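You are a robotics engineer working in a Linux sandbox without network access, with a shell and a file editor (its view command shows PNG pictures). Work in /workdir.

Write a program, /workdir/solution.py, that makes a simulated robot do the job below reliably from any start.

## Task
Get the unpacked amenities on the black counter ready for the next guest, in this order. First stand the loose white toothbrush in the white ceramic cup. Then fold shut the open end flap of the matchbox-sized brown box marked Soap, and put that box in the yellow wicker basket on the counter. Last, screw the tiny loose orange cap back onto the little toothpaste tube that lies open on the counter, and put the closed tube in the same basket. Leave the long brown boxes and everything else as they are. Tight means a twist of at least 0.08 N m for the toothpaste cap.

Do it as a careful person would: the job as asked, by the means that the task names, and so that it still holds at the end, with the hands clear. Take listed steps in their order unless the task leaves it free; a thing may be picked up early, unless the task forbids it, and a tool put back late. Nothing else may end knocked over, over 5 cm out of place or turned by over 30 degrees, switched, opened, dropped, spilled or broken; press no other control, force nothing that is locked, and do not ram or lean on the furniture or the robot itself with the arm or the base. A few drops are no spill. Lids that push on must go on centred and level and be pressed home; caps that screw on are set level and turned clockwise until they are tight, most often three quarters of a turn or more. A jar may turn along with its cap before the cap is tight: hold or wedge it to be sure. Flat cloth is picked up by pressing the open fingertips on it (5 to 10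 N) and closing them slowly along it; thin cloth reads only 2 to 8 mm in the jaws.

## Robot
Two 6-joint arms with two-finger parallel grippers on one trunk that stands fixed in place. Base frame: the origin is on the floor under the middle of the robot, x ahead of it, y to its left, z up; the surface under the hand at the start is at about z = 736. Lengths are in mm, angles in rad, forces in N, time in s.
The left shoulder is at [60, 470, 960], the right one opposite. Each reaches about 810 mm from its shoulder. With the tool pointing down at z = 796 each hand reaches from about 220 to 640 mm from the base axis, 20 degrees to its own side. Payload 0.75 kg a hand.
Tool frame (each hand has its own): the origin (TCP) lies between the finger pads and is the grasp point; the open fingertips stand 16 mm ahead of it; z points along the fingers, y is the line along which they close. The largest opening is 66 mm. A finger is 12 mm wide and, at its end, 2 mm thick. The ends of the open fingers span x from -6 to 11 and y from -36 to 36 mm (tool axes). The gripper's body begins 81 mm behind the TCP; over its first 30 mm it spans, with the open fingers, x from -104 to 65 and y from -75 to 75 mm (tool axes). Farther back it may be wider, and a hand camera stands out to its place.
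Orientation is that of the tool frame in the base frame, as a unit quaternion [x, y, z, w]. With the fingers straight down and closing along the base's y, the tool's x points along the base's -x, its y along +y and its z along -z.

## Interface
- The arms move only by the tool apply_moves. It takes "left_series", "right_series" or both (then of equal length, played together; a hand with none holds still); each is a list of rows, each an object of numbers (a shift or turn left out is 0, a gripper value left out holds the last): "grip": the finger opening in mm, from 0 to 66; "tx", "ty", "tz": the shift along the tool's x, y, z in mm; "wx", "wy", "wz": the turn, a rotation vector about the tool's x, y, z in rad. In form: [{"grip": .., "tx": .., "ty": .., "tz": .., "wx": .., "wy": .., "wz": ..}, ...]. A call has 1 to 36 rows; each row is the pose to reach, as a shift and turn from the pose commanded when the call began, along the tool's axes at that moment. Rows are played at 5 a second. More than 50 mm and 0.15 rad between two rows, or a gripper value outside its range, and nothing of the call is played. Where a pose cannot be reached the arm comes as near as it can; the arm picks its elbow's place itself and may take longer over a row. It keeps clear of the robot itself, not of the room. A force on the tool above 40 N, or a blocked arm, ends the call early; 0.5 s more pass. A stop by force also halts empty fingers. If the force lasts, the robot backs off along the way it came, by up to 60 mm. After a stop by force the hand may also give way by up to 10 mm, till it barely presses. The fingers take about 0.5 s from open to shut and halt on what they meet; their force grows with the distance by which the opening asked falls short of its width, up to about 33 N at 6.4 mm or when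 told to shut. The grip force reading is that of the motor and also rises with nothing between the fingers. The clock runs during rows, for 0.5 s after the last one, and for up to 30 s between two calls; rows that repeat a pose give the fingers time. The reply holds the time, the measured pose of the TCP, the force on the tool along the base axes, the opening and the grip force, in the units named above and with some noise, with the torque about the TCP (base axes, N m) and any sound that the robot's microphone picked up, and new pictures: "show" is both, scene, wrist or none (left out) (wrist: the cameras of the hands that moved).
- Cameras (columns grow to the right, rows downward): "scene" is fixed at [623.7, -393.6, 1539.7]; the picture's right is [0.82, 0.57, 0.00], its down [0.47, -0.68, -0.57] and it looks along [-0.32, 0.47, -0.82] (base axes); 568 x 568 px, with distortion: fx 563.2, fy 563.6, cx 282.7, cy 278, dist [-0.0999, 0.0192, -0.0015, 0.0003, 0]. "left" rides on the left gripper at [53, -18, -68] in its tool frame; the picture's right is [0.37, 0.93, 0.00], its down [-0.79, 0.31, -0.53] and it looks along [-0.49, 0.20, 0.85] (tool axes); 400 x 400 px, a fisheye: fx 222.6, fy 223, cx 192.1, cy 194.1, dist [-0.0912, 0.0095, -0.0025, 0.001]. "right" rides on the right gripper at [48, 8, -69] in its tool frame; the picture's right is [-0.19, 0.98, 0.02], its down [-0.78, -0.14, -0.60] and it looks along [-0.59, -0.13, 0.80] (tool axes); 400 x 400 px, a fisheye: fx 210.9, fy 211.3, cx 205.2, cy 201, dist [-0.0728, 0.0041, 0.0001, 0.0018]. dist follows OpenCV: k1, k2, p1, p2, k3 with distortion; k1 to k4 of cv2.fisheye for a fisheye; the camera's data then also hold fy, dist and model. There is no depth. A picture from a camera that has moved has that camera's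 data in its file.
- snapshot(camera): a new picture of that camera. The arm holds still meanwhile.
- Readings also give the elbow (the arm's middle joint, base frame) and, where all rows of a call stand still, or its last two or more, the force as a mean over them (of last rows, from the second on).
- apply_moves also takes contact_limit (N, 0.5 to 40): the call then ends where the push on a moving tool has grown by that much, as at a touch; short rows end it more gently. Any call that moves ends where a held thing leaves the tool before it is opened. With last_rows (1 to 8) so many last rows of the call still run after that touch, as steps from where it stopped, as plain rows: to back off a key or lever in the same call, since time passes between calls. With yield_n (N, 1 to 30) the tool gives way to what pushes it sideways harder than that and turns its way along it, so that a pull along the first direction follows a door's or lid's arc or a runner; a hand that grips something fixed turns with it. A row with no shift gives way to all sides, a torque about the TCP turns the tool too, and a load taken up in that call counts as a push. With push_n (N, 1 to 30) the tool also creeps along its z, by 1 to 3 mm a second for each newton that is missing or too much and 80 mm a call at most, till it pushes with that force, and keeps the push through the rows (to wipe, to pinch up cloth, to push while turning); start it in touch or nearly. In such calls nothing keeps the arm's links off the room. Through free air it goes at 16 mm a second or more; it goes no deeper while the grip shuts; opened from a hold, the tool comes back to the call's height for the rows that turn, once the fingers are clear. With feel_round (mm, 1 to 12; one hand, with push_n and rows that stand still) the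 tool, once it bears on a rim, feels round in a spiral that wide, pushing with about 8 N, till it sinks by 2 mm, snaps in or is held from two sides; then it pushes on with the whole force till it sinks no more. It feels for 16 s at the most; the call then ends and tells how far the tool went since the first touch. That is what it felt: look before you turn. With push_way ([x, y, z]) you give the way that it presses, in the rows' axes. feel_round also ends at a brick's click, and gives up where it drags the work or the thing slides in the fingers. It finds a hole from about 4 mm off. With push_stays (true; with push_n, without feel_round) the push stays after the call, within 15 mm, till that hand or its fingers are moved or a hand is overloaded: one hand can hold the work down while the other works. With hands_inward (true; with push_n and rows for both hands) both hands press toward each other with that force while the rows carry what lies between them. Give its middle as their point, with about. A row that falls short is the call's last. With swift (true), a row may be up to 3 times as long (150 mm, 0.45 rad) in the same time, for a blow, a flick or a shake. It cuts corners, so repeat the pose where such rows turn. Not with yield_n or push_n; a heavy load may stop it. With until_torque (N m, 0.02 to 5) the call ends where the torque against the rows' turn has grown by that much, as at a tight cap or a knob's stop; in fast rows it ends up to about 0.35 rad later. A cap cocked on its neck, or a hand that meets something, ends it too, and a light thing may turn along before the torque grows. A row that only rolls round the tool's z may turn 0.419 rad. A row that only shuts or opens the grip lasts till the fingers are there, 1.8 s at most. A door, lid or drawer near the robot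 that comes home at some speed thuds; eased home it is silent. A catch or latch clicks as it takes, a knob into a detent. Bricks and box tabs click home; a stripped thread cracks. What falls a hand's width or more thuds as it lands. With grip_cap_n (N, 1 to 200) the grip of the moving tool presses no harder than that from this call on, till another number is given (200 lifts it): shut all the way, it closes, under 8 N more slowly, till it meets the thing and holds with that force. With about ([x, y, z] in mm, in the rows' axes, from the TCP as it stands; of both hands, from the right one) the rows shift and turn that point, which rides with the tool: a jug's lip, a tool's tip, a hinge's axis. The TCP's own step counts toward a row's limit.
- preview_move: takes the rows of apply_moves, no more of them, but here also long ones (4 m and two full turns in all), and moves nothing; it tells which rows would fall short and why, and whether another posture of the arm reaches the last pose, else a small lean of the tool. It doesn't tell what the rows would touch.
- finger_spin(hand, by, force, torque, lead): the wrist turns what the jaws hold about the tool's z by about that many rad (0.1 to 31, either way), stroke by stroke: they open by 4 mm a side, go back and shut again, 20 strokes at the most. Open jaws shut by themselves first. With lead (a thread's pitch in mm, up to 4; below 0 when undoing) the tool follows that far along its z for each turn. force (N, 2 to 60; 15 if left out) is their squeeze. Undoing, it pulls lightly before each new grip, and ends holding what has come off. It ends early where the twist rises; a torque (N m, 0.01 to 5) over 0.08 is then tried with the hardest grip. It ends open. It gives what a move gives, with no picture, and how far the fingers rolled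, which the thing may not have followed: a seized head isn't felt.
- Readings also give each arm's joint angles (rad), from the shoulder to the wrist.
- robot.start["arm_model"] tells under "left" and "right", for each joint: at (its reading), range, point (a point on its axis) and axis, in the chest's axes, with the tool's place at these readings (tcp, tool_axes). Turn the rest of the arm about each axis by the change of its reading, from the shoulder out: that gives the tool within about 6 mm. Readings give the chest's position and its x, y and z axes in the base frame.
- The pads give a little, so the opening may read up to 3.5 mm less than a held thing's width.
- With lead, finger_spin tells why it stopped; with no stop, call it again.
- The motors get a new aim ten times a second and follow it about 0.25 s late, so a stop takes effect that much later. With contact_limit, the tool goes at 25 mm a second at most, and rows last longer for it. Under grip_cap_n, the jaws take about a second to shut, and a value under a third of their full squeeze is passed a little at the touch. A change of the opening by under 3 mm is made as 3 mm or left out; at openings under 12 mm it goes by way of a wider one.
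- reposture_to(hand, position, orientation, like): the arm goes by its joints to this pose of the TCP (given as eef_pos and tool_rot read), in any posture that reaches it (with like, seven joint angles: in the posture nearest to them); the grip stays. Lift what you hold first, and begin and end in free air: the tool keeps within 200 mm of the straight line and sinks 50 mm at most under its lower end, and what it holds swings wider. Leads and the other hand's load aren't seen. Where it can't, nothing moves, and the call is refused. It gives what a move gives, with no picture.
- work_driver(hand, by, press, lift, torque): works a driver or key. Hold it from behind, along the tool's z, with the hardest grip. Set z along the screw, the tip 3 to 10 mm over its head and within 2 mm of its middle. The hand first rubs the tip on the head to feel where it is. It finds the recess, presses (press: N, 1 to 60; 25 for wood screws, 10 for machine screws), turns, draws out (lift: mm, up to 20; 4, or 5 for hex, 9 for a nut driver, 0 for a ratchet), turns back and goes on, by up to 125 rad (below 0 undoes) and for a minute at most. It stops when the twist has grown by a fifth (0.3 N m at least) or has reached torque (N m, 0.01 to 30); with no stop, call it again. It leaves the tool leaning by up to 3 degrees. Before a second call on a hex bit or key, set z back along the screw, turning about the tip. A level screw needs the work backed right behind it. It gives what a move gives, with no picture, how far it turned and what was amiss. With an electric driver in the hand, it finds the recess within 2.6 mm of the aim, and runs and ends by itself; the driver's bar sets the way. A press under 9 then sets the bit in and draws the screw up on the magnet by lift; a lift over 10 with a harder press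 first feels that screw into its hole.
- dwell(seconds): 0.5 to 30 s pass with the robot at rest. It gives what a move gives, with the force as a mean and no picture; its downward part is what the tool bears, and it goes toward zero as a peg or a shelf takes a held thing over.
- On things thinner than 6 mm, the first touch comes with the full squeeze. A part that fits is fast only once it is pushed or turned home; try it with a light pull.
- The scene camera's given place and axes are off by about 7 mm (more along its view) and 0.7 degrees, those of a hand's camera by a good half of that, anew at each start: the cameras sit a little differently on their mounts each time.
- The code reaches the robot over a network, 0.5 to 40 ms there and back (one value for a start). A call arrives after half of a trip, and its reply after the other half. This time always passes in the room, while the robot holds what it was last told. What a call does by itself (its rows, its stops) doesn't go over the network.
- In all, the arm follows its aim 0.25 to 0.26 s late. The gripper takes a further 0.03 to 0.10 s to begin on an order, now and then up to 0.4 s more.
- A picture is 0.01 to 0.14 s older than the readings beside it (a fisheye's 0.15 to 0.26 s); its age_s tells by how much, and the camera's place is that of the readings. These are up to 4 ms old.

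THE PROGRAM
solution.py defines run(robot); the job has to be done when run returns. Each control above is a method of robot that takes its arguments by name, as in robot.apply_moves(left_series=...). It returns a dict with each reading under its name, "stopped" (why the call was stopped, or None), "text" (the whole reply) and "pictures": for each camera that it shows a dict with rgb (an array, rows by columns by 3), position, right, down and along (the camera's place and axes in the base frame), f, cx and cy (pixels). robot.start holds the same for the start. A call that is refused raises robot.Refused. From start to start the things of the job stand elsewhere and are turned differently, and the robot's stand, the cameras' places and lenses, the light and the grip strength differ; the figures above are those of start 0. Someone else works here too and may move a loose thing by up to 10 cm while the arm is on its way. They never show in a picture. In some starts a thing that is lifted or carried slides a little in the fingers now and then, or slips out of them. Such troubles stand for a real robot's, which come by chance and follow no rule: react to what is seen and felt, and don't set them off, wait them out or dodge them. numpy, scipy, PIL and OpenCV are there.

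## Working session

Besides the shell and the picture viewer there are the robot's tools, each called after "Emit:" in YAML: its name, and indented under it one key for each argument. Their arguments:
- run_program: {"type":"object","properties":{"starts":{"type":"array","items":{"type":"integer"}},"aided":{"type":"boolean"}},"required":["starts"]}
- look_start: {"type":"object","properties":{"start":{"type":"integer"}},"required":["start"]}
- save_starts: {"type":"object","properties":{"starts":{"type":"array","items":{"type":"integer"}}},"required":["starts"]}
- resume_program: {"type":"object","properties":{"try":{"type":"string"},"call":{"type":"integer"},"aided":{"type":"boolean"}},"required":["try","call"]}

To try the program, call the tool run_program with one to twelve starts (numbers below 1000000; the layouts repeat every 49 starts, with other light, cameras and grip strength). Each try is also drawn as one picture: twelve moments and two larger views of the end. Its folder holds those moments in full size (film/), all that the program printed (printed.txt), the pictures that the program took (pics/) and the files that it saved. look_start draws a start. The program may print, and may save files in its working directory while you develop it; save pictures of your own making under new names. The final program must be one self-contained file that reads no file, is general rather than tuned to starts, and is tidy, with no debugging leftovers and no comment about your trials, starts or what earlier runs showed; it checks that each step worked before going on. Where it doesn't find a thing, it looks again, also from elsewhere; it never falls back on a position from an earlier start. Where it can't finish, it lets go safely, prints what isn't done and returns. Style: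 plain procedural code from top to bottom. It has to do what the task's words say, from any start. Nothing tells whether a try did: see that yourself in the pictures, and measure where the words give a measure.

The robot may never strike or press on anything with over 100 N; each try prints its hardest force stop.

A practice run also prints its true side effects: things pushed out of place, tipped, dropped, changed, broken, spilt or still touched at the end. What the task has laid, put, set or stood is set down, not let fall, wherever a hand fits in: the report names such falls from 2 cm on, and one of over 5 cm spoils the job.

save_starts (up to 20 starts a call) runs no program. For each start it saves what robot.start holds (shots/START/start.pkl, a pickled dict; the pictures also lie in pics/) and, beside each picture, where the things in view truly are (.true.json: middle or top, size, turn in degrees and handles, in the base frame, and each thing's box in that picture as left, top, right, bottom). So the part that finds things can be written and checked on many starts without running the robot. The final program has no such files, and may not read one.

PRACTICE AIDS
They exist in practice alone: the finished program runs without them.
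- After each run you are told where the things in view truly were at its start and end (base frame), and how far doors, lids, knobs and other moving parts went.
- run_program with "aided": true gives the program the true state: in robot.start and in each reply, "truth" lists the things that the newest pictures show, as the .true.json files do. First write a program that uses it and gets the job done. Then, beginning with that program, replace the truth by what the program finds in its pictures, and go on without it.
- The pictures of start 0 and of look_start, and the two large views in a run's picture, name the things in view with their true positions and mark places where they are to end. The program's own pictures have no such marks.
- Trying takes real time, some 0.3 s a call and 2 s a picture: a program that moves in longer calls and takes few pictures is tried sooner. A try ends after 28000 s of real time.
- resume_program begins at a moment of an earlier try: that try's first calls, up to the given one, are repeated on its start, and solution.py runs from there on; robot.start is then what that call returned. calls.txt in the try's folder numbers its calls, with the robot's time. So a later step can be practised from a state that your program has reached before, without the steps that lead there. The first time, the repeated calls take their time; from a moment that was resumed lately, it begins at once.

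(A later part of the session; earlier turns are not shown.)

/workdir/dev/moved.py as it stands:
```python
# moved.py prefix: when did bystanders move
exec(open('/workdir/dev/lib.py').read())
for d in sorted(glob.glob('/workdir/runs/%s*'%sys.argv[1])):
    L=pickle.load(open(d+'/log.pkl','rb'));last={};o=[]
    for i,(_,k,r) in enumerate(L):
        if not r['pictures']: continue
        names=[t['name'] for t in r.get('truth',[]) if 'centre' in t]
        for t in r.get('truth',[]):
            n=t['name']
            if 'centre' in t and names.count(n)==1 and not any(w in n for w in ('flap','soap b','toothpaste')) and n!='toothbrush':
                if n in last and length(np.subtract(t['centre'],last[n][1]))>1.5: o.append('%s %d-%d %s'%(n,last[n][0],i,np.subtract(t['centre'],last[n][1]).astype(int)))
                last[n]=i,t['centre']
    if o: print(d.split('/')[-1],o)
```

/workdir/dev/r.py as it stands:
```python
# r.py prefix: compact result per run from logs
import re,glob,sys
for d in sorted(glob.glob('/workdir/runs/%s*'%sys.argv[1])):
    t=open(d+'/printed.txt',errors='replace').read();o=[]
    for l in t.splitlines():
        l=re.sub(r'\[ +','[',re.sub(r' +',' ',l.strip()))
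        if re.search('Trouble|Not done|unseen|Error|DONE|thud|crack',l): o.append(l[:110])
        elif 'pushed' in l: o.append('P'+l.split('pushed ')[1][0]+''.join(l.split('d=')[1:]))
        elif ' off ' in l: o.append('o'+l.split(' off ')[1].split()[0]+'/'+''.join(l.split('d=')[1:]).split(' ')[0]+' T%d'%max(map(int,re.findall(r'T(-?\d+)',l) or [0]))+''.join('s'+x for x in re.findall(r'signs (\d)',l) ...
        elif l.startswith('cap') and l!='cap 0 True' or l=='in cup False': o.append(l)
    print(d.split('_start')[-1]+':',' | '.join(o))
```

Emit:
run_program:
  starts: [12274,12618,12962,13306,13650,13994,14338,14682,32,33,34,35]
  aided: true

```text
start 12274: the program ran to its end; ended at 433 s after 204 calls; force stops 0; side effects: none; picture: runs/058_start12274/film.png
truly, at the start (base frame, mm): toothbrush middle [402.0, -153.0, 746.0], turned 10.0 degrees; toothbrush cup top [642.0, -197.0, 746.0], turned -97.0 degrees; right end flap middle [399.0, 103.0, 759.0], turned to 114.5 degrees (shut 0.0, open 165.0); soap box middle [391.0, 136.0, 748.0], turned -77.0 degrees; counter basket middle [609.0, 74.0, 775.0], turned 101.0 degrees; toothpaste tube middle [412.0, -56.0, 746.0], turned 3.0 degrees; toothpaste cap middle [381.0, -87.0, 745.0], turned -137.0 degrees; left end flap middle [385.0, 160.0, 747.0], turned to -0.0 degrees (shut 0.0, open 165.0); toothbrush cup middle [642.0, -197.0, 790.0], turned -97.0 degrees; shampoo bottle cap middle [654.0, 235.0, 808.0], turned -121.0 degrees; small shampoo bottle middle [654.0, 235.0, 776.0], turned -121.0 degrees; body wash bottle cap middle [667.0, 298.0, 808.0], turned -47.0 degrees
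truly, at the end (base frame, mm): toothbrush middle [657.0, -200.0, 826.0], turned -7.0 degrees; toothbrush cup top [642.0, -197.0, 746.0], turned -97.0 degrees; soap box middle [595.0, 100.0, 755.0], turned -150.0 degrees; counter basket middle [609.0, 74.0, 775.0], turned 101.0 degrees; toothpaste tube middle [596.0, 44.0, 753.0], turned 77.0 degrees; shampoo bottle cap middle [654.0, 235.0, 808.0], turned -121.0 degrees; toothbrush cup middle [642.0, -197.0, 790.0], turned -97.0 degrees; body wash bottle cap middle [667.0, 298.0, 808.0], turned -47.0 degrees; lotion bottle cap middle [656.0, 361.0, 808.0], turned -57.0 degrees; small shampoo bottle middle [654.0, 235.0, 776.0], turned -121.0 degrees; left end flap middle [617.0, 113.0, 754.0], turned to -0.0 degrees (shut 0.0, open 165.0); small body wash bottle middle [667.0, 298.0, 776.0], turned -47.0 degrees; top drawer middle [475.0, -300.0, 600.0], slid to 0.0 (shut 0.0, open 380.0); small lotion bottle middle [656.0, 361.0, 776.0], turned -57.0 degrees
truly, parts that move: right end flap turns from 0 (shut) to 165 (open) degrees: 114.5 at the start, -0 to 114.5 on the way, -0 at the end; left end flap turns from 0 (shut) to 165 (open) degrees: -0 at the start, -0 to -0 on the way, -0 at the end; left end flap turns from 0 (shut) to 165 (open) degrees: -0 at the start, -0 to -0 on the way, -0 at the end; left end flap turns from 0 (shut) to 165 (open) degrees: -0 at the start, -0 to -0 on the way, -0 at the end; top drawer slides from 0 (shut) to 380 (open) mm: 0 at the start, 0 to 0 on the way, 0 at the end; right end flap turns from 0 (shut) to 165 (open) degrees: 114.5 at the start, 114.5 to 114.5 on the way, 114.5 at the end; right end flap turns from 0 (shut) to 165 (open) degrees: -0 at the start, -0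 to -0 on the way, -0 at the end; spray bottle trigger turns from 0 (shut) to 20 (open) degrees: -0 at the start, -0 to -0 on the way, -0 at the end

start 12618: the program ran to its end; ended at 422 s after 199 calls; force stops 0; side effects: none; picture: runs/058_start12618/film.png
truly, at the start (base frame, mm): toothbrush middle [355.0, -149.0, 747.0], turned -6.0 degrees; toothbrush cup top [616.0, -237.0, 747.0], turned -81.0 degrees; right end flap middle [410.0, 93.0, 760.0], turned to 115.1 degrees (shut 0.0, open 165.0); soap box middle [402.0, 126.0, 749.0], turned -76.0 degrees; counter basket middle [569.0, 22.0, 776.0], turned -23.0 degrees; toothpaste tube middle [403.0, -71.0, 747.0], turned -4.0 degrees; toothpaste cap middle [371.0, -96.0, 746.0], turned -136.0 degrees; toothbrush cup middle [616.0, -237.0, 791.0], turned -81.0 degrees; shampoo bottle cap middle [672.0, 173.0, 809.0], turned -79.0 degrees; comb box middle [693.0, -274.0, 746.0], turned 87.0 degrees; small steel bin middle [604.0, -513.0, 831.0], turned -93.0 degrees; small shampoo bottle middle [672.0, 173.0, 777.0], turned -79.0 degrees; body wash bottle cap middle [689.0, 251.0, 809.0], turned -39.0 degrees
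truly, at the end (base frame, mm): toothbrush middle [631.0, -241.0, 826.0], turned -14.0 degrees; toothbrush cup top [616.0, -237.0, 747.0], turned -81.0 degrees; right end flap middle [526.0, 7.0, 755.0], turned to -0.0 degrees (shut 0.0, open 165.0); soap box middle [539.0, 29.0, 756.0], turned -120.0 degrees; counter basket middle [569.0, 22.0, 776.0], turned -23.0 degrees; toothpaste tube middle [583.0, 55.0, 754.0], turned 67.0 degrees; toothbrush cup middle [616.0, -237.0, 791.0], turned -81.0 degrees; top drawer middle [432.0, -321.0, 601.0], slid to 0.0 (shut 0.0, open 380.0); shampoo bottle cap middle [672.0, 173.0, 809.0], turned -79.0 degrees; lotion bottle cap middle [682.0, 318.0, 809.0], turned -55.0 degrees; body wash bottle cap middle [689.0, 251.0, 809.0], turned -39.0 degrees; small steel bin middle [604.0, -513.0, 831.0], turned -93.0 degrees; small shampoo bottle middle [672.0, 173.0, 777.0], turned -79.0 degrees
truly, parts that move: right end flap turns from 0 (shut) to 165 (open) degrees: 115.1 at the start, -0 to 115.1 on the way, -0 at the end; left end flap turns from 0 (shut) to 165 (open) degrees: -0 at the start, -0 to -0 on the way, -0 at the end; left end flap turns from 0 (shut) to 165 (open) degrees: -0 at the start, -0 to -0 on the way, -0 at the end; left end flap turns from 0 (shut) to 165 (open) degrees: -0 at the start, -0 to -0 on the way, -0 at the end; middle drawer slides from 0 (shut) to 380 (open) mm: 0 at the start, 0 to 0 on the way, 0 at the end; spray bottle trigger turns from 0 (shut) to 20 (open) degrees: -0 at the start, -0 to -0 on the way, -0 at the end; top drawer slides from 0 (shut) to 380 (open) mm: 0 at the start, 0 to 0 on the way, 0 at the end; left end flap turns from 0 (shut) to 165 (open) degrees: -0 at the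 start, -0 to -0 on the way, -0 at the end

start 12962: the program ran to its end; ended at 402 s after 184 calls; force stops 0; side effects: none; picture: runs/058_start12962/film.png
truly, at the start (base frame, mm): toothbrush middle [358.0, -88.0, 743.0], turned -170.0 degrees; toothbrush cup top [595.0, -166.0, 743.0], turned -87.0 degrees; right end flap middle [360.0, 155.0, 756.0], turned to 111.6 degrees (shut 0.0, open 165.0); soap box middle [366.0, 189.0, 745.0], turned -101.0 degrees; counter basket middle [570.0, 136.0, 772.0], turned 108.0 degrees; toothpaste tube middle [385.0, -18.0, 744.0], turned 3.0 degrees; toothpaste cap middle [347.0, -39.0, 743.0], turned -100.0 degrees; shampoo bottle cap middle [629.0, 272.0, 805.0], turned -135.0 degrees; toothbrush cup middle [595.0, -166.0, 787.0], turned -87.0 degrees; body wash bottle cap middle [644.0, 328.0, 805.0], turned -49.0 degrees; small shampoo bottle middle [629.0, 272.0, 773.0], turned -135.0 degrees; lotion bottle cap middle [625.0, 381.0, 805.0], turned -104.0 degrees; small body wash bottle middle [644.0, 328.0, 773.0], turned -49.0 degrees; small lotion bottle middle [625.0, 381.0, 773.0], turned -104.0 degrees
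truly, at the end (base frame, mm): toothbrush middle [611.0, -165.0, 823.0], turned 0.0 degrees; toothbrush cup top [595.0, -166.0, 743.0], turned -87.0 degrees; right end flap middle [528.0, 140.0, 751.0], turned to -0.0 degrees (shut 0.0, open 165.0); soap box middle [549.0, 153.0, 752.0], turned -148.0 degrees; counter basket middle [570.0, 136.0, 772.0], turned 108.0 degrees; toothpaste tube middle [591.0, 154.0, 751.0], turned 31.0 degrees; toothbrush cup middle [595.0, -166.0, 787.0], turned -87.0 degrees; shampoo bottle cap middle [629.0, 272.0, 805.0], turned -135.0 degrees; lotion bottle cap middle [625.0, 381.0, 805.0], turned -104.0 degrees; body wash bottle cap middle [644.0, 328.0, 805.0], turned -49.0 degrees; small shampoo bottle middle [629.0, 272.0, 773.0], turned -135.0 degrees; toothpaste cap middle [608.0, 126.0, 751.0], turned 31.0 degrees; small steel bin middle [633.0, -410.0, 821.0], turned -87.0 degrees; small lotion bottle middle [625.0, 381.0, 773.0], turned -104.0 degrees; small body wash bottle middle [644.0, 328.0, 773.0], turned -49.0 degrees
truly, parts that move: right end flap turns from 0 (shut) to 165 (open) degrees: 111.6 at the start, -0 to 111.6 on the way, -0 at the end; left end flap turns from 0 (shut) to 165 (open) degrees: -0 at the start, -0 to -0 on the way, -0 at the end; right end flap turns from 0 (shut) to 165 (open) degrees: 111.6 at the start, 111.6 to 111.6 on the way, 111.6 at the end; right end flap turns from 0 (shut) to 165 (open) degrees: -0 at the start, -0 to -0 on the way, -0 at the end; spray bottle trigger turns from 0 (shut) to 20 (open) degrees: -0 at the start, -0 to -0 on the way, -0 at the end; right end flap turns from 0 (shut) to 165 (open) degrees: -0 at the start, -0 to -0 on the way, -0 at the end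; right end flap turns from 0 (shut) to 165 (open) degrees: -0 at the start, -0 to -0 on the way, -0 at the end; right end flap turns from 0 (shut) to 165 (open) degrees: -0 at the start, -0 to -0 on the way, -0 at the end

start 13306: the program ran to its end; ended at 499 s after 232 calls; force stops 0; side effects: none; picture: runs/058_start13306/film.png
truly, at the start (base frame, mm): toothbrush middle [329.0, -230.0, 738.0], turned -15.0 degrees; toothbrush cup top [526.0, -310.0, 738.0], turned -114.0 degrees; right end flap middle [343.0, 36.0, 752.0], turned to 115.4 degrees (shut 0.0, open 165.0); soap box middle [347.0, 69.0, 740.0], turned -96.0 degrees; counter basket middle [554.0, -46.0, 767.0], turned -112.0 degrees; toothpaste tube middle [346.0, -134.0, 739.0], turned -7.0 degrees; left end flap middle [349.0, 94.0, 740.0], turned to -0.0 degrees (shut 0.0, open 165.0); toothpaste cap middle [314.0, -155.0, 738.0], turned -99.0 degrees; shampoo bottle cap middle [643.0, 109.0, 800.0], turned -81.0 degrees; body wash bottle cap middle [653.0, 162.0, 800.0], turned -139.0 degrees; small shampoo bottle middle [643.0, 109.0, 768.0], turned -81.0 degrees; lotion bottle cap middle [651.0, 222.0, 800.0], turned -50.0 degrees; small body wash bottle middle [653.0, 162.0, 768.0], turned -139.0 degrees; small lotion bottle middle [651.0, 222.0, 768.0], turned -50.0 degrees; toothbrush cup middle [526.0, -310.0, 782.0], turned -114.0 degrees
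truly, at the end (base frame, mm): toothbrush middle [541.0, -313.0, 818.0], turned -10.0 degrees; toothbrush cup top [526.0, -310.0, 738.0], turned -114.0 degrees; soap box middle [531.0, -63.0, 747.0], turned -27.0 degrees; counter basket middle [554.0, -46.0, 767.0], turned -111.0 degrees; toothpaste tube middle [544.0, -14.0, 746.0], turned 67.0 degrees; toothbrush cup middle [526.0, -310.0, 782.0], turned -114.0 degrees; left end flap middle [509.0, -52.0, 747.0], turned to -0.0 degrees (shut 0.0, open 165.0); lotion bottle cap middle [651.0, 222.0, 800.0], turned -50.0 degrees; body wash bottle cap middle [653.0, 162.0, 800.0], turned -139.0 degrees; comb box middle [622.0, -346.0, 738.0], turned 81.0 degrees; left end flap middle [637.0, -251.0, 737.0], turned to -0.0 degrees (shut 0.0, open 165.0); shampoo bottle cap middle [643.0, 109.0, 800.0], turned -81.0 degrees; small lotion bottle middle [651.0, 222.0, 768.0], turned -50.0 degrees; toothpaste cap middle [574.0, -27.0, 746.0], turned 67.0 degrees; small steel bin middle [525.0, -561.0, 814.0], turned -97.0 degrees; small body wash bottle middle [653.0, 162.0, 768.0], turned -139.0 degrees
truly, parts that move: right end flap turns from 0 (shut) to 165 (open) degrees: 115.4 at the start, -0 to 115.4 on the way, -0 at the end; left end flap turns from 0 (shut) to 165 (open) degrees: -0 at the start, -0 to -0 on the way, -0 at the end; left end flap turns from 0 (shut) to 165 (open) degrees: -0 at the start, -0 to -0 on the way, -0 at the end; left end flap turns from 0 (shut) to 165 (open) degrees: -0 at the start, -0 to -0 on the way, -0 at the end; right end flap turns from 0 (shut) to 165 (open) degrees: 115.4 at the start, 115.4 to 115.4 on the way, 115.4 at the end; right end flap turns from 0 (shut)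 to 165 (open) degrees: -0 at the start, -0 to -0 on the way, -0 at the end; spray bottle trigger turns from 0 (shut) to 20 (open) degrees: -0 at the start, -0 to -0 on the way, -0 at the end; left end flap turns from 0 (shut) to 165 (open) degrees: -0 at the start, -0 to -0 on the way, -0 at the end

start 13650: the program ran to its end; ended at 436 s after 202 calls; force stops 0; side effects: none; picture: runs/058_start13650/film.png
truly, at the start (base frame, mm): toothbrush middle [400.0, -165.0, 750.0], turned -165.0 degrees; toothbrush cup top [547.0, -242.0, 750.0], turned -100.0 degrees; right end flap middle [324.0, 115.0, 768.0], turned to 158.9 degrees (shut 0.0, open 165.0); soap box middle [335.0, 143.0, 752.0], turned -110.0 degrees; counter basket middle [536.0, 18.0, 779.0], turned -173.0 degrees; toothpaste tube middle [336.0, -72.0, 751.0], turned -3.0 degrees; toothpaste cap middle [299.0, -94.0, 750.0], turned -126.0 degrees; shampoo bottle cap middle [610.0, 180.0, 812.0], turned -79.0 degrees; small shampoo bottle middle [610.0, 180.0, 780.0], turned -79.0 degrees; body wash bottle cap middle [633.0, 239.0, 812.0], turned -81.0 degrees; lotion bottle cap middle [616.0, 313.0, 812.0], turned -43.0 degrees; small body wash bottle middle [633.0, 239.0, 780.0], turned -81.0 degrees; toothbrush cup middle [547.0, -242.0, 794.0], turned -100.0 degrees; small lotion bottle middle [616.0, 313.0, 780.0], turned -43.0 degrees
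truly, at the end (base frame, mm): toothbrush middle [557.0, -254.0, 832.0], turned -42.0 degrees; toothbrush cup top [547.0, -242.0, 750.0], turned -100.0 degrees; soap box middle [508.0, 25.0, 759.0], turned 75.0 degrees; counter basket middle [536.0, 18.0, 779.0], turned -173.0 degrees; toothpaste tube middle [555.0, 37.0, 758.0], turned 31.0 degrees; toothbrush cup middle [547.0, -242.0, 794.0], turned -100.0 degrees; shampoo bottle cap middle [610.0, 180.0, 812.0], turned -79.0 degrees; lotion bottle cap middle [616.0, 313.0, 812.0], turned -43.0 degrees; small steel bin middle [544.0, -486.0, 836.0], turned -93.0 degrees; body wash bottle cap middle [633.0, 239.0, 812.0], turned -81.0 degrees; small shampoo bottle middle [610.0, 180.0, 780.0], turned -79.0 degrees; small lotion bottle middle [616.0, 313.0, 780.0], turned -43.0 degrees; small body wash bottle middle [633.0, 239.0, 780.0], turned -81.0 degrees; left end flap middle [502.0, 0.0, 758.0], turned to -0.0 degrees (shut 0.0, open 165.0); comb box middle [630.0, -262.0, 750.0], turned 91.0 degrees; toothpaste cap middle [571.0, 9.0, 758.0], turned -149.0 degrees
truly, parts that move: right end flap turns from 0 (shut) to 165 (open) degrees: 158.9 at the start, -0 to 158.9 on the way, -0 at the end; left end flap turns from 0 (shut) to 165 (open) degrees: -0 at the start, -0 to -0 on the way, -0 at the end; left end flap turns from 0 (shut) to 165 (open) degrees: -0 at the start, -0 to -0 on the way, -0 at the end; left end flap turns from 0 (shut) to 165 (open) degrees: -0 at the start, -0 to -0 on the way, -0 at the end; spray bottle trigger turns from 0 (shut) to 20 (open) degrees: -0 at the start, -0 to -0 on the way, -0 at the end; left end flap turns from 0 (shut) to 165 (open) degrees: -0 at the start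, -0 to -0 on the way, -0 at the end

start 13994: the program ran to its end; ended at 445 s after 209 calls; force stops 0; side effects: none; picture: runs/058_start13994/film.png
truly, at the start (base frame, mm): toothbrush middle [488.0, -139.0, 741.0], turned 178.0 degrees; toothbrush cup top [636.0, -212.0, 741.0], turned -98.0 degrees; right end flap middle [399.0, 104.0, 759.0], turned to 152.9 degrees (shut 0.0, open 165.0); soap box middle [402.0, 134.0, 743.0], turned -95.0 degrees; counter basket middle [602.0, 27.0, 770.0], turned -121.0 degrees; toothpaste tube middle [417.0, -78.0, 741.0], turned 1.0 degrees; toothpaste cap middle [383.0, -103.0, 740.0], turned -60.0 degrees; shampoo bottle cap middle [663.0, 191.0, 803.0], turned -55.0 degrees; toothbrush cup middle [636.0, -212.0, 785.0], turned -98.0 degrees; lotion bottle cap middle [657.0, 316.0, 803.0], turned -66.0 degrees; body wash bottle cap middle [678.0, 253.0, 803.0], turned -30.0 degrees; small shampoo bottle middle [663.0, 191.0, 771.0], turned -55.0 degrees; small lotion bottle middle [657.0, 316.0, 771.0], turned -66.0 degrees; small body wash bottle middle [678.0, 253.0, 771.0], turned -30.0 degrees
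truly, at the end (base frame, mm): toothbrush middle [651.0, -215.0, 821.0], turned -9.0 degrees; toothbrush cup top [636.0, -212.0, 741.0], turned -98.0 degrees; right end flap middle [569.0, 21.0, 749.0], turned to -0.0 degrees (shut 0.0, open 165.0); soap box middle [582.0, 43.0, 750.0], turned -121.0 degrees; counter basket middle [602.0, 27.0, 770.0], turned -121.0 degrees; toothpaste tube middle [594.0, 0.0, 748.0], turned -45.0 degrees; toothbrush cup middle [636.0, -212.0, 785.0], turned -98.0 degrees; lotion bottle cap middle [657.0, 316.0, 803.0], turned -66.0 degrees; shampoo bottle cap middle [663.0, 191.0, 803.0], turned -55.0 degrees; body wash bottle cap middle [678.0, 253.0, 803.0], turned -30.0 degrees; small lotion bottle middle [657.0, 316.0, 771.0], turned -66.0 degrees; small shampoo bottle middle [663.0, 191.0, 771.0], turned -55.0 degrees; toothpaste cap middle [573.0, -21.0, 748.0], turned -45.0 degrees; small body wash bottle middle [678.0, 253.0, 771.0], turned -30.0 degrees
truly, parts that move: right end flap turns from 0 (shut) to 165 (open) degrees: 152.9 at the start, -0 to 152.9 on the way, -0 at the end; right end flap turns from 0 (shut) to 165 (open) degrees: 152.9 at the start, 152.9 to 152.9 on the way, 152.9 at the end; left end flap turns from 0 (shut) to 165 (open) degrees: -0 at the start, -0 to -0 on the way, -0 at the end; right end flap turns from 0 (shut) to 165 (open) degrees: -0 at the start, -0 to -0 on the way, -0 at the end; left end flap turns from 0 (shut) to 165 (open) degrees: -0 at the start, -0 to -0 on the way, -0 at the end; left end flap turns from 0 (shut) to 165 (open) degrees: -0 at the start, -0 to -0 on the way, -0 at the end; middle drawer slides from 0 (shut) to 380 (open) mm: 0 at the start, 0 to 0 on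 the way, 0 at the end; spray bottle trigger turns from 0 (shut) to 20 (open) degrees: -0 at the start, -0 to -0 on the way, -0 at the end

start 14338: the program ran to its end; ended at 459 s after 213 calls; force stops 0; side effects: none; picture: runs/058_start14338/film.png
truly, at the start (base frame, mm): toothbrush middle [392.0, -128.0, 743.0], turned 8.0 degrees; toothbrush cup top [631.0, -188.0, 743.0], turned -88.0 degrees; right end flap middle [400.0, 121.0, 755.0], turned to 109.5 degrees (shut 0.0, open 165.0); soap box middle [402.0, 155.0, 745.0], turned -94.0 degrees; counter basket middle [580.0, 42.0, 772.0], turned -85.0 degrees; toothpaste tube middle [409.0, -45.0, 743.0], turned 1.0 degrees; toothpaste cap middle [378.0, -71.0, 742.0], turned -107.0 degrees; left end flap middle [404.0, 180.0, 744.0], turned to -0.0 degrees (shut 0.0, open 165.0); toothbrush cup middle [631.0, -188.0, 787.0], turned -88.0 degrees
truly, at the end (base frame, mm): toothbrush middle [647.0, -189.0, 823.0], turned -4.0 degrees; toothbrush cup top [631.0, -188.0, 743.0], turned -88.0 degrees; right end flap middle [547.0, 57.0, 751.0], turned to -0.0 degrees (shut 0.0, open 165.0); soap box middle [570.0, 69.0, 752.0], turned -153.0 degrees; counter basket middle [580.0, 42.0, 772.0], turned -85.0 degrees; toothpaste tube middle [571.0, 12.0, 750.0], turned 78.0 degrees; toothbrush cup middle [631.0, -188.0, 787.0], turned -88.0 degrees; shampoo bottle cap middle [664.0, 239.0, 805.0], turned -119.0 degrees; left end flap middle [592.0, 80.0, 751.0], turned to -0.0 degrees (shut 0.0, open 165.0); lotion bottle cap middle [659.0, 365.0, 805.0], turned -55.0 degrees; body wash bottle cap middle [679.0, 304.0, 805.0], turned -46.0 degrees; small shampoo bottle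 middle [664.0, 239.0, 773.0], turned -119.0 degrees; small lotion bottle middle [659.0, 365.0, 773.0], turned -55.0 degrees; small body wash bottle middle [679.0, 304.0, 773.0], turned -46.0 degrees
truly, parts that move: right end flap turns from 0 (shut) to 165 (open) degrees: 109.5 at the start, -0 to 109.5 on the way, -0 at the end; left end flap turns from 0 (shut) to 165 (open) degrees: -0 at the start, -0 to -0 on the way, -0 at the end; right end flap turns from 0 (shut) to 165 (open) degrees: 109.5 at the start, 109.5 to 109.5 on the way, 109.5 at the end; left end flap turns from 0 (shut) to 165 (open) degrees: -0 at the start, -0 to -0 on the way, -0 at the end; left end flap turns from 0 (shut) to 165 (open) degrees: -0 at the start, -0 to -0 on the way, -0 at the end; right end flap turns from 0 (shut) to 165 (open) degrees: -0 at the start, -0 to -0 on the way, -0 at the end; spray bottle trigger turns from 0 (shut) to 20 (open) degrees: -0 at the start, -0 to -0 on the way, -0 at the end; left end flap turns from 0 (shut) to 165 (open) degrees: -0 at the start, -0 to -0 on the way, -0 at the end

start 14682: the program ran to its end; ended at 408 s after 194 calls; force stops 0; side effects: none; picture: runs/058_start14682/film.png
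truly, at the start (base frame, mm): toothbrush middle [431.0, -136.0, 732.0], turned 15.0 degrees; toothbrush cup top [619.0, -179.0, 732.0], turned -78.0 degrees; right end flap middle [358.0, 126.0, 745.0], turned to 113.9 degrees (shut 0.0, open 165.0); soap box middle [352.0, 159.0, 734.0], turned -79.0 degrees; counter basket middle [539.0, 88.0, 761.0], turned 177.0 degrees; toothpaste tube middle [386.0, -42.0, 733.0], turned 5.0 degrees; toothpaste cap middle [350.0, -51.0, 732.0], turned -138.0 degrees; shampoo bottle cap middle [624.0, 238.0, 794.0], turned -46.0 degrees; body wash bottle cap middle [617.0, 318.0, 794.0], turned -69.0 degrees; small shampoo bottle middle [624.0, 238.0, 762.0], turned -46.0 degrees; small body wash bottle middle [617.0, 318.0, 762.0], turned -69.0 degrees; lotion bottle cap middle [611.0, 385.0, 794.0], turned -68.0 degrees
truly, at the end (base frame, mm): toothbrush middle [635.0, -183.0, 814.0], turned 1.0 degrees; toothbrush cup top [619.0, -179.0, 732.0], turned -78.0 degrees; right end flap middle [509.0, 71.0, 741.0], turned to -0.0 degrees (shut 0.0, open 165.0); soap box middle [510.0, 97.0, 741.0], turned -91.0 degrees; counter basket middle [539.0, 88.0, 761.0], turned 177.0 degrees; toothpaste tube middle [559.0, 106.0, 740.0], turned 16.0 degrees; left end flap middle [510.0, 122.0, 741.0], turned to -0.0 degrees (shut 0.0, open 165.0); shampoo bottle cap middle [624.0, 238.0, 794.0], turned -46.0 degrees; body wash bottle cap middle [617.0, 318.0, 794.0], turned -69.0 degrees; lotion bottle cap middle [611.0, 385.0, 794.0], turned -68.0 degrees; toothbrush cup middle [619.0, -179.0, 776.0], turned -78.0 degrees; small shampoo bottle middle [624.0, 238.0, 762.0], turned -46.0 degrees; small body wash bottle middle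 [617.0, 318.0, 762.0], turned -69.0 degrees; toothpaste cap middle [568.0, 75.0, 740.0], turned 16.0 degrees; small lotion bottle middle [611.0, 385.0, 762.0], turned -68.0 degrees; small steel bin middle [651.0, -423.0, 819.0], turned -85.0 degrees
truly, parts that move: right end flap turns from 0 (shut) to 165 (open) degrees: 113.9 at the start, -0 to 113.9 on the way, -0 at the end; left end flap turns from 0 (shut) to 165 (open) degrees: -0 at the start, -0 to -0 on the way, -0 at the end; right end flap turns from 0 (shut) to 165 (open) degrees: 113.9 at the start, 113.9 to 113.9 on the way, 113.9 at the end; right end flap turns from 0 (shut) to 165 (open) degrees: -0 at the start, -0 to -0 on the way, -0 at the end; right cabinet door turns from 0 (shut) to 100 (open) degrees: 0 at the start, 0 to 0 on the way, 0 at the end; right end flap turns from 0 (shut) to 165 (open) degrees: -0 at the start, -0 to -0 on the way, -0 at the end; left end flap turns from 0 (shut) to 165 (open) degrees: -0 at the start, -0 to -0 on the way, -0 at the end; left end flap turns from 0 (shut) to 165 (open) degrees: -0 at the start, -0 to -0 on the way, -0 at the end

start 32: the program ran to its end; ended at 481 s after 226 calls; force stops 0; side effects: none; picture: runs/058_start32/film.png
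truly, at the start (base frame, mm): toothbrush middle [326.0, -216.0, 748.0], turned -7.0 degrees; toothbrush cup top [567.0, -255.0, 747.0], turned -78.0 degrees; right end flap middle [386.0, 86.0, 762.0], turned to 124.4 degrees (shut 0.0, open 165.0); soap box middle [381.0, 119.0, 749.0], turned -80.0 degrees; counter basket middle [530.0, 30.0, 776.0], turned 94.0 degrees; toothpaste tube middle [378.0, -93.0, 748.0], turned -4.0 degrees; toothpaste cap middle [343.0, -115.0, 747.0], turned -70.0 degrees; left end flap middle [376.0, 144.0, 749.0], turned to -0.0 degrees (shut 0.0, open 165.0); toothbrush cup middle [567.0, -255.0, 791.0], turned -78.0 degrees; shampoo bottle cap middle [652.0, 168.0, 809.0], turned -133.0 degrees; small shampoo bottle middle [652.0, 168.0, 777.0], turned -133.0 degrees; body wash bottle cap middle [677.0, 226.0, 809.0], turned -52.0 degrees; lotion bottle cap middle [649.0, 282.0, 809.0], turned -14.0 degrees
truly, at the end (base frame, mm): toothbrush middle [582.0, -258.0, 827.0], turned -11.0 degrees; toothbrush cup top [567.0, -255.0, 747.0], turned -78.0 degrees; right end flap middle [493.0, 51.0, 756.0], turned to -0.0 degrees (shut 0.0, open 165.0); soap box middle [517.0, 57.0, 756.0], turned -165.0 degrees; counter basket middle [530.0, 30.0, 776.0], turned 94.0 degrees; toothpaste tube middle [519.0, 0.0, 755.0], turned 76.0 degrees; toothbrush cup middle [567.0, -255.0, 791.0], turned -78.0 degrees; left end flap middle [542.0, 64.0, 756.0], turned to -0.0 degrees (shut 0.0, open 165.0); lotion bottle cap middle [649.0, 282.0, 809.0], turned -14.0 degrees; shampoo bottle cap middle [652.0, 168.0, 809.0], turned -133.0 degrees; small lotion bottle middle [649.0, 282.0, 777.0], turned -14.0 degrees; toothpaste cap middle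 [549.0, -7.0, 755.0], turned -104.0 degrees; small steel bin middle [581.0, -511.0, 830.0], turned -94.0 degrees; body wash bottle cap middle [677.0, 226.0, 809.0], turned -52.0 degrees; small shampoo bottle middle [652.0, 168.0, 777.0], turned -133.0 degrees
truly, parts that move: right end flap turns from 0 (shut) to 165 (open) degrees: 124.4 at the start, -0 to 124.4 on the way, -0 at the end; left end flap turns from 0 (shut) to 165 (open) degrees: -0 at the start, -0 to -0 on the way, -0 at the end; left end flap turns from 0 (shut) to 165 (open) degrees: -0 at the start, -0 to -0 on the way, -0 at the end; left end flap turns from 0 (shut) to 165 (open) degrees: -0 at the start, -0 to -0 on the way, -0 at the end; right end flap turns from 0 (shut) to 165 (open) degrees: 124.4 at the start, 124.4 to 124.4 on the way, 124.4 at the end; right end flap turns from 0 (shut) to 165 (open) degrees: -0 at the start, -0 to -0 on the way, -0 at the end; spray bottle trigger turns from 0 (shut) to 20 (open) degrees: -0 at the start, -0 to -0 on the way, -0 at the end; left end flap turns from 0 (shut) to 165 (open) degrees: -0 at the start, -0 to -0 on the way, -0 at the end

start 33: the program ran to its end; ended at 509 s after 235 calls; force stops 0; side effects: none; picture: runs/058_start33/film.png
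truly, at the start (base frame, mm): toothbrush middle [295.0, -231.0, 735.0], turned 87.0 degrees; toothbrush cup top [538.0, -251.0, 735.0], turned -87.0 degrees; right end flap middle [341.0, 88.0, 752.0], turned to 149.9 degrees (shut 0.0, open 165.0); soap box middle [348.0, 118.0, 737.0], turned -103.0 degrees; counter basket middle [492.0, -87.0, 764.0], turned -19.0 degrees; toothpaste tube middle [342.0, -97.0, 736.0], turned -3.0 degrees; toothbrush cup middle [538.0, -251.0, 779.0], turned -87.0 degrees; toothpaste cap middle [301.0, -109.0, 734.0], turned -46.0 degrees; shampoo bottle cap middle [620.0, 155.0, 797.0], turned -101.0 degrees; body wash bottle cap middle [621.0, 219.0, 797.0], turned -108.0 degrees; small shampoo bottle middle [620.0, 155.0, 765.0], turned -101.0 degrees; lotion bottle cap middle [621.0, 280.0, 797.0], turned -38.0 degrees; small body wash bottle middle [621.0, 219.0, 765.0], turned -108.0 degrees; spray bottle trigger middle [741.0, -123.0, 954.0], turned to -0.0 degrees (shut 0.0, open 20.0); comb box middle [625.0, -288.0, 734.0], turned 83.0 degrees; small steel bin middle [566.0, -496.0, 822.0], turned -104.0 degrees
truly, at the end (base frame, mm): toothbrush middle [554.0, -252.0, 817.0], turned -14.0 degrees; toothbrush cup top [538.0, -251.0, 735.0], turned -87.0 degrees; right end flap middle [468.0, -79.0, 743.0], turned to -0.0 degrees (shut 0.0, open 165.0); soap box middle [481.0, -57.0, 744.0], turned -119.0 degrees; counter basket middle [492.0, -87.0, 764.0], turned -19.0 degrees; toothpaste tube middle [510.0, -108.0, 743.0], turned -26.0 degrees; toothbrush cup middle [538.0, -251.0, 779.0], turned -87.0 degrees; toothpaste cap middle [496.0, -137.0, 743.0], turned -26.0 degrees; lotion bottle cap middle [621.0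, 280.0, 797.0], turned -38.0 degrees; body wash bottle cap middle [621.0, 219.0, 797.0], turned -108.0 degrees; shampoo bottle cap middle [620.0, 155.0, 797.0], turned -101.0 degrees; small lotion bottle middle [621.0, 280.0, 765.0], turned -38.0 degrees; small body wash bottle middle [621.0, 219.0, 765.0], turned -108.0 degrees; small steel bin middle [566.0, -496.0, 822.0], turned -104.0 degrees; small shampoo bottle middle [620.0, 155.0, 765.0], turned -101.0 degrees; comb box middle [625.0, -288.0, 734.0], turned 83.0 degrees
truly, parts that move: right end flap turns from 0 (shut) to 165 (open) degrees: 149.9 at the start, -0 to 149.9 on the way, -0 at the end; spray bottle trigger turns from 0 (shut) to 20 (open) degrees: -0 at the start, -0 to -0 on the way, -0 at the end; right end flap turns from 0 (shut) to 165 (open) degrees: 149.9 at the start, 149.9 to 149.9 on the way, 149.9 at the end; right end flap turns from 0 (shut) to 165 (open) degrees: -0 at the start, -0 to -0 on the way, -0 at the end; left end flap turns from 0 (shut) to 165 (open) degrees: -0 at the start, -0 to -0 on the way, -0 at the end; left end flap turns from 0 (shut) to 165 (open) degrees: -0 at the start, -0 to -0 on the way, -0 at the end; left end flap turns from 0 (shut) to 165 (open) degrees: -0 at the start, -0 to -0 on the way, -0 at the end; right end flap turns from 0 (shut) to 165 (open) degrees: -0 at the start, -0 to -0 on the way, -0 at the end

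start 34: the program ran to its end; ended at 549 s after 258 calls; force stops 0; side effects: none; picture: runs/058_start34/film.png
truly, at the start (base frame, mm): toothbrush middle [421.0, -265.0, 739.0], turned 35.0 degrees; toothbrush cup top [613.0, -280.0, 739.0], turned -111.0 degrees; right end flap middle [430.0, 54.0, 756.0], turned to 144.6 degrees (shut 0.0, open 165.0); soap box middle [427.0, 85.0, 741.0], turned -85.0 degrees; counter basket middle [562.0, -61.0, 768.0], turned -174.0 degrees; toothpaste tube middle [413.0, -121.0, 739.0], turned -6.0 degrees; left end flap middle [425.0, 110.0, 740.0], turned to -0.0 degrees (shut 0.0, open 165.0); toothpaste cap middle [375.0, -144.0, 738.0], turned -146.0 degrees; shampoo bottle cap middle [690.0, 125.0, 801.0], turned -105.0 degrees; body wash bottle cap middle [704.0, 176.0, 801.0], turned -29.0 degrees; small shampoo bottle middle [690.0, 125.0, 769.0], turned -105.0 degrees; small body wash bottle middle [704.0, 176.0, 769.0], turned -29.0 degrees; lotion bottle cap middle [710.0, 255.0, 801.0], turned -126.0 degrees
truly, at the end (base frame, mm): toothbrush middle [628.0, -285.0, 819.0], turned -19.0 degrees; toothbrush cup top [613.0, -280.0, 739.0], turned -111.0 degrees; right end flap middle [527.0, -45.0, 747.0], turned to -0.0 degrees (shut 0.0, open 165.0); soap box middle [533.0, -69.0, 748.0], turned 105.0 degrees; counter basket middle [562.0, -61.0, 768.0], turned -174.0 degrees; toothpaste tube middle [585.0, -38.0, 746.0], turned -44.0 degrees; toothbrush cup middle [613.0, -280.0, 783.0], turned -111.0 degrees; toothpaste cap middle [564.0, -59.0, 746.0], turned 136.0 degrees; top drawer middle [437.0, -371.0, 593.0], slid to 0.0 (shut 0.0, open 380.0)
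truly, parts that move: right end flap turns from 0 (shut) to 165 (open) degrees: 144.6 at the start, -0 to 144.6 on the way, -0 at the end; left end flap turns from 0 (shut) to 165 (open) degrees: -0 at the start, -0 to -0 on the way, -0 at the end; right end flap turns from 0 (shut) to 165 (open) degrees: 144.6 at the start, 144.6 to 144.6 on the way, 144.6 at the end; left end flap turns from 0 (shut) to 165 (open) degrees: -0 at the start, -0 to -0 on the way, -0 at the end; left end flap turns from 0 (shut) to 165 (open) degrees: -0 at the start, -0 to -0 on the way, -0 at the end; right end flap turns from 0 (shut) to 165 (open) degrees: -0 at the start, -0 to -0 on the way, -0 at the end; top drawer slides from 0 (shut) to 380 (open) mm: 0 at the start, 0 to 0 on the way, 0 at the end; middle drawer slides from 0 (shut) to 380 (open) mm: 0 at the start, 0 to 0 on the way, 0 at the end

start 35: the program ran to its end; ended at 438 s after 202 calls; force stops 0; side effects: none; picture: runs/058_start35/film.png
truly, at the start (base frame, mm): toothbrush middle [442.0, -126.0, 743.0], turned 165.0 degrees; toothbrush cup top [585.0, -176.0, 742.0], turned -69.0 degrees; right end flap middle [355.0, 151.0, 759.0], turned to 145.4 degrees (shut 0.0, open 165.0); soap box middle [360.0, 181.0, 744.0], turned -99.0 degrees; counter basket middle [590.0, 105.0, 771.0], turned -5.0 degrees; toothpaste tube middle [365.0, -30.0, 743.0], turned 2.0 degrees; toothpaste cap middle [323.0, -44.0, 742.0], turned -51.0 degrees; left end flap middle [364.0, 206.0, 744.0], turned to -0.0 degrees (shut 0.0, open 165.0); body wash bottle cap middle [612.0, 321.0, 804.0], turned -64.0 degrees; lotion bottle cap middle [602.0, 373.0, 804.0], turned -125.0 degrees;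 soap bar middle [360.0, 181.0, 743.0], turned -99.0 degrees; shampoo bottle cap middle [620.0, 254.0, 804.0], turned -60.0 degrees; small body wash bottle middle [612.0, 321.0, 772.0], turned -64.0 degrees; toothbrush cup middle [585.0, -176.0, 786.0], turned -69.0 degrees; small lotion bottle middle [602.0, 373.0, 772.0], turned -125.0 degrees; small shampoo bottle middle [620.0, 254.0, 772.0], turned -60.0 degrees
truly, at the end (base frame, mm): toothbrush middle [601.0, -177.0, 822.0], turned 2.0 degrees; toothbrush cup top [585.0, -176.0, 742.0], turned -69.0 degrees; soap box middle [560.0, 115.0, 751.0], turned 75.0 degrees; counter basket middle [590.0, 105.0, 771.0], turned -5.0 degrees; toothpaste tube middle [608.0, 84.0, 750.0], turned 77.0 degrees; toothbrush cup middle [585.0, -176.0, 786.0], turned -69.0 degrees; body wash bottle cap middle [612.0, 321.0, 804.0], turned -64.0 degrees; shampoo bottle cap middle [620.0, 254.0, 804.0], turned -60.0 degrees; lotion bottle cap middle [602.0, 373.0, 804.0], turned -125.0 degrees; left end flap middle [553.0, 91.0, 751.0], turned to -0.0 degrees (shut 0.0, open 165.0); small body wash bottle middle [612.0, 321.0, 772.0], turned -64.0 degrees; small shampoo bottle middle [620.0, 254.0, 772.0], turned -60.0 degrees; small lotion bottle middle [602.0, 373.0, 772.0], turned -125.0 degrees; small steel bin middle [607.0, -425.0, 816.0], turned -88.0 degrees; right end flap middle [657.0, -302.0, 742.0], turned to -0.0 degrees (shut 0.0, open 165.0)
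truly, parts that move: right end flap turns from 0 (shut) to 165 (open) degrees: 145.4 at the start, -0 to 145.4 on the way, -0 at the end; left end flap turns from 0 (shut) to 165 (open) degrees: -0 at the start, -0 to -0 on the way, -0 at the end; right end flap turns from 0 (shut) to 165 (open) degrees: 145.4 at the start, 145.4 to 145.4 on the way, 145.4 at the end; right end flap turns from 0 (shut) to 165 (open) degrees: -0 at the start, -0 to -0 on the way, -0 at the end; left end flap turns from 0 (shut) to 165 (open) degrees: -0 at the start, -0 to -0 on the way, -0 at the end; left end flap turns from 0 (shut) to 165 (open) degrees: -0 at the start, -0 to -0 on the way, -0 at the end; spray bottle trigger turns from 0 (shut) to 20 (open) degrees: -0 at the start, -0 to -0 on the way, -0 at the end; right end flap turns from 0 (shut) to 165 (open) degrees: -0 at the start, -0 to -0 on the way, -0 at the end
```

```bash
cd /workdir && python3 dev/r.py 058; python3 dev/moved.py 058
```

```text
12274: PT-1.5 63/63 | o-1.9/-2.9 T16s0 | o-3.5/-4.2 T16s0 | o-4.6/-6.0 T28s3 | o-5.0/-6.0 T25s2 | [204 t=433] DONE
12618: PT-1.9 63/63 | o-2.8/-2.7 T18s0 | o-4.3/-4.1 T19s0 | o-5.0/-4.5 T23s3 | o-5.1/-4.5 T26s3 | [199 t=422] DONE
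12962: PT-2.3 62/63 | o-2.9/-2.7 T10s0 | o-4.7/-5.0 T20s1 | o-5.2/-5.8 T32s3 | [184 t=402] DONE
13306: PT-2.6 62/61 | o-3.5/-3.1 T14s0 | o-5.5/-4.5 T18s0 | o-5.8/-6.2 T30s3 | o-5.9/-6.2 T21s2 | [232 t=499] DONE
13650: PT-1.8 62/63 | o-2.3/-1.8 T16s0 | o-3.9/-4.4 T20s1 | o-5.3/-5.4 T30s3 | o-5.4/-5.4 T30s3 | [202 t=436] DONE
13994: PT-2.7 63/63 | o-3.1/-3.2 T18s0 | o-4.5/-4.5 T18s0 | o-4.6/-4.5 T31s3 | o-4.7/-4.5 T27s3 | [209 t=445] DONE
14338: PT-2.2 62/63 | o-3.2/-3.1 T15s0 | o-4.9/-5.4 T14s0 | o-5.5/-5.4 T31s3 | o-5.4/-5.4 T30s3 | [213 t=459] DONE
14682: PT-3.1 62/63 | o-3.2/-3.1 T14s0 | o-4.8/-5.4 T17s0 | o-5.4/-6.2 T36s3 | o-5.3/-6.7 T29s3 | [194 t=408] DONE
32: in cup False | PT-2.5 62/62 | o-3.1/-2.9 T10s0 | o-5.0/-5.2 T15s0 | o-5.8/-5.2 T26s3 | o-5.9/-6.1 T30s3 | [226 t=481] DONE
33: in cup False | PT-3.1 62/63 | o-3.8/-3.1 T6s0 | o-5.5/-5.4 T25s1 | o-5.7/-5.8 T23s3 | [235 t=509] DONE
34: [17 t=68] Trouble: the brush is no longer under the hand | in cup False | PT-2.4 62/63 | o-2.9/-2.3 T10s0 | o-4.4/-3.7 T15s0 | o-5.1/-5.0 T30s3 | o-5.1/-4.6 T27s3 | [258 t=549] DONE
35: PT-3.1 63/63 | o-3.2/-3.5 T14s0 | o-4.8/-5.8 T17s0 | o-5.2/-5.8 T27s3 | o-5.1/-5.8 T28s3 | [202 t=438] DONE
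```

```bash
cd /workdir && cat final.sh && ./final.sh && wc solution.py && ls parts && python -c "import ast;ast.parse(open('solution.py').read())" && grep -n "open(\|truth\|imwrite\|pickle\|print(" solution.py
```

```text
#!/bin/bash
cd /workdir; cat parts/*.py > solution.py; python3 -m py_compile solution.py; python3 -m pyflakes solution.py 2>/dev/null; wc solution.py
 1694  9675 73794 solution.py
 1694  9675 73794 solution.py
10_geometry.py
20_camera.py
30_calib.py
40_motion.py
45_outline.py
50_vision.py
60_plan.py
70_handle.py
80_screw.py
85_job.py
90_run.py
1667:        print("Trouble:", trouble)
1692:            print("Not done:", "; ".join(words for words, *_ in STEPS[number:]))
1694:    print("The toothbrush stands in the cup; the shut soap box and the closed tube lie in the basket.")
```

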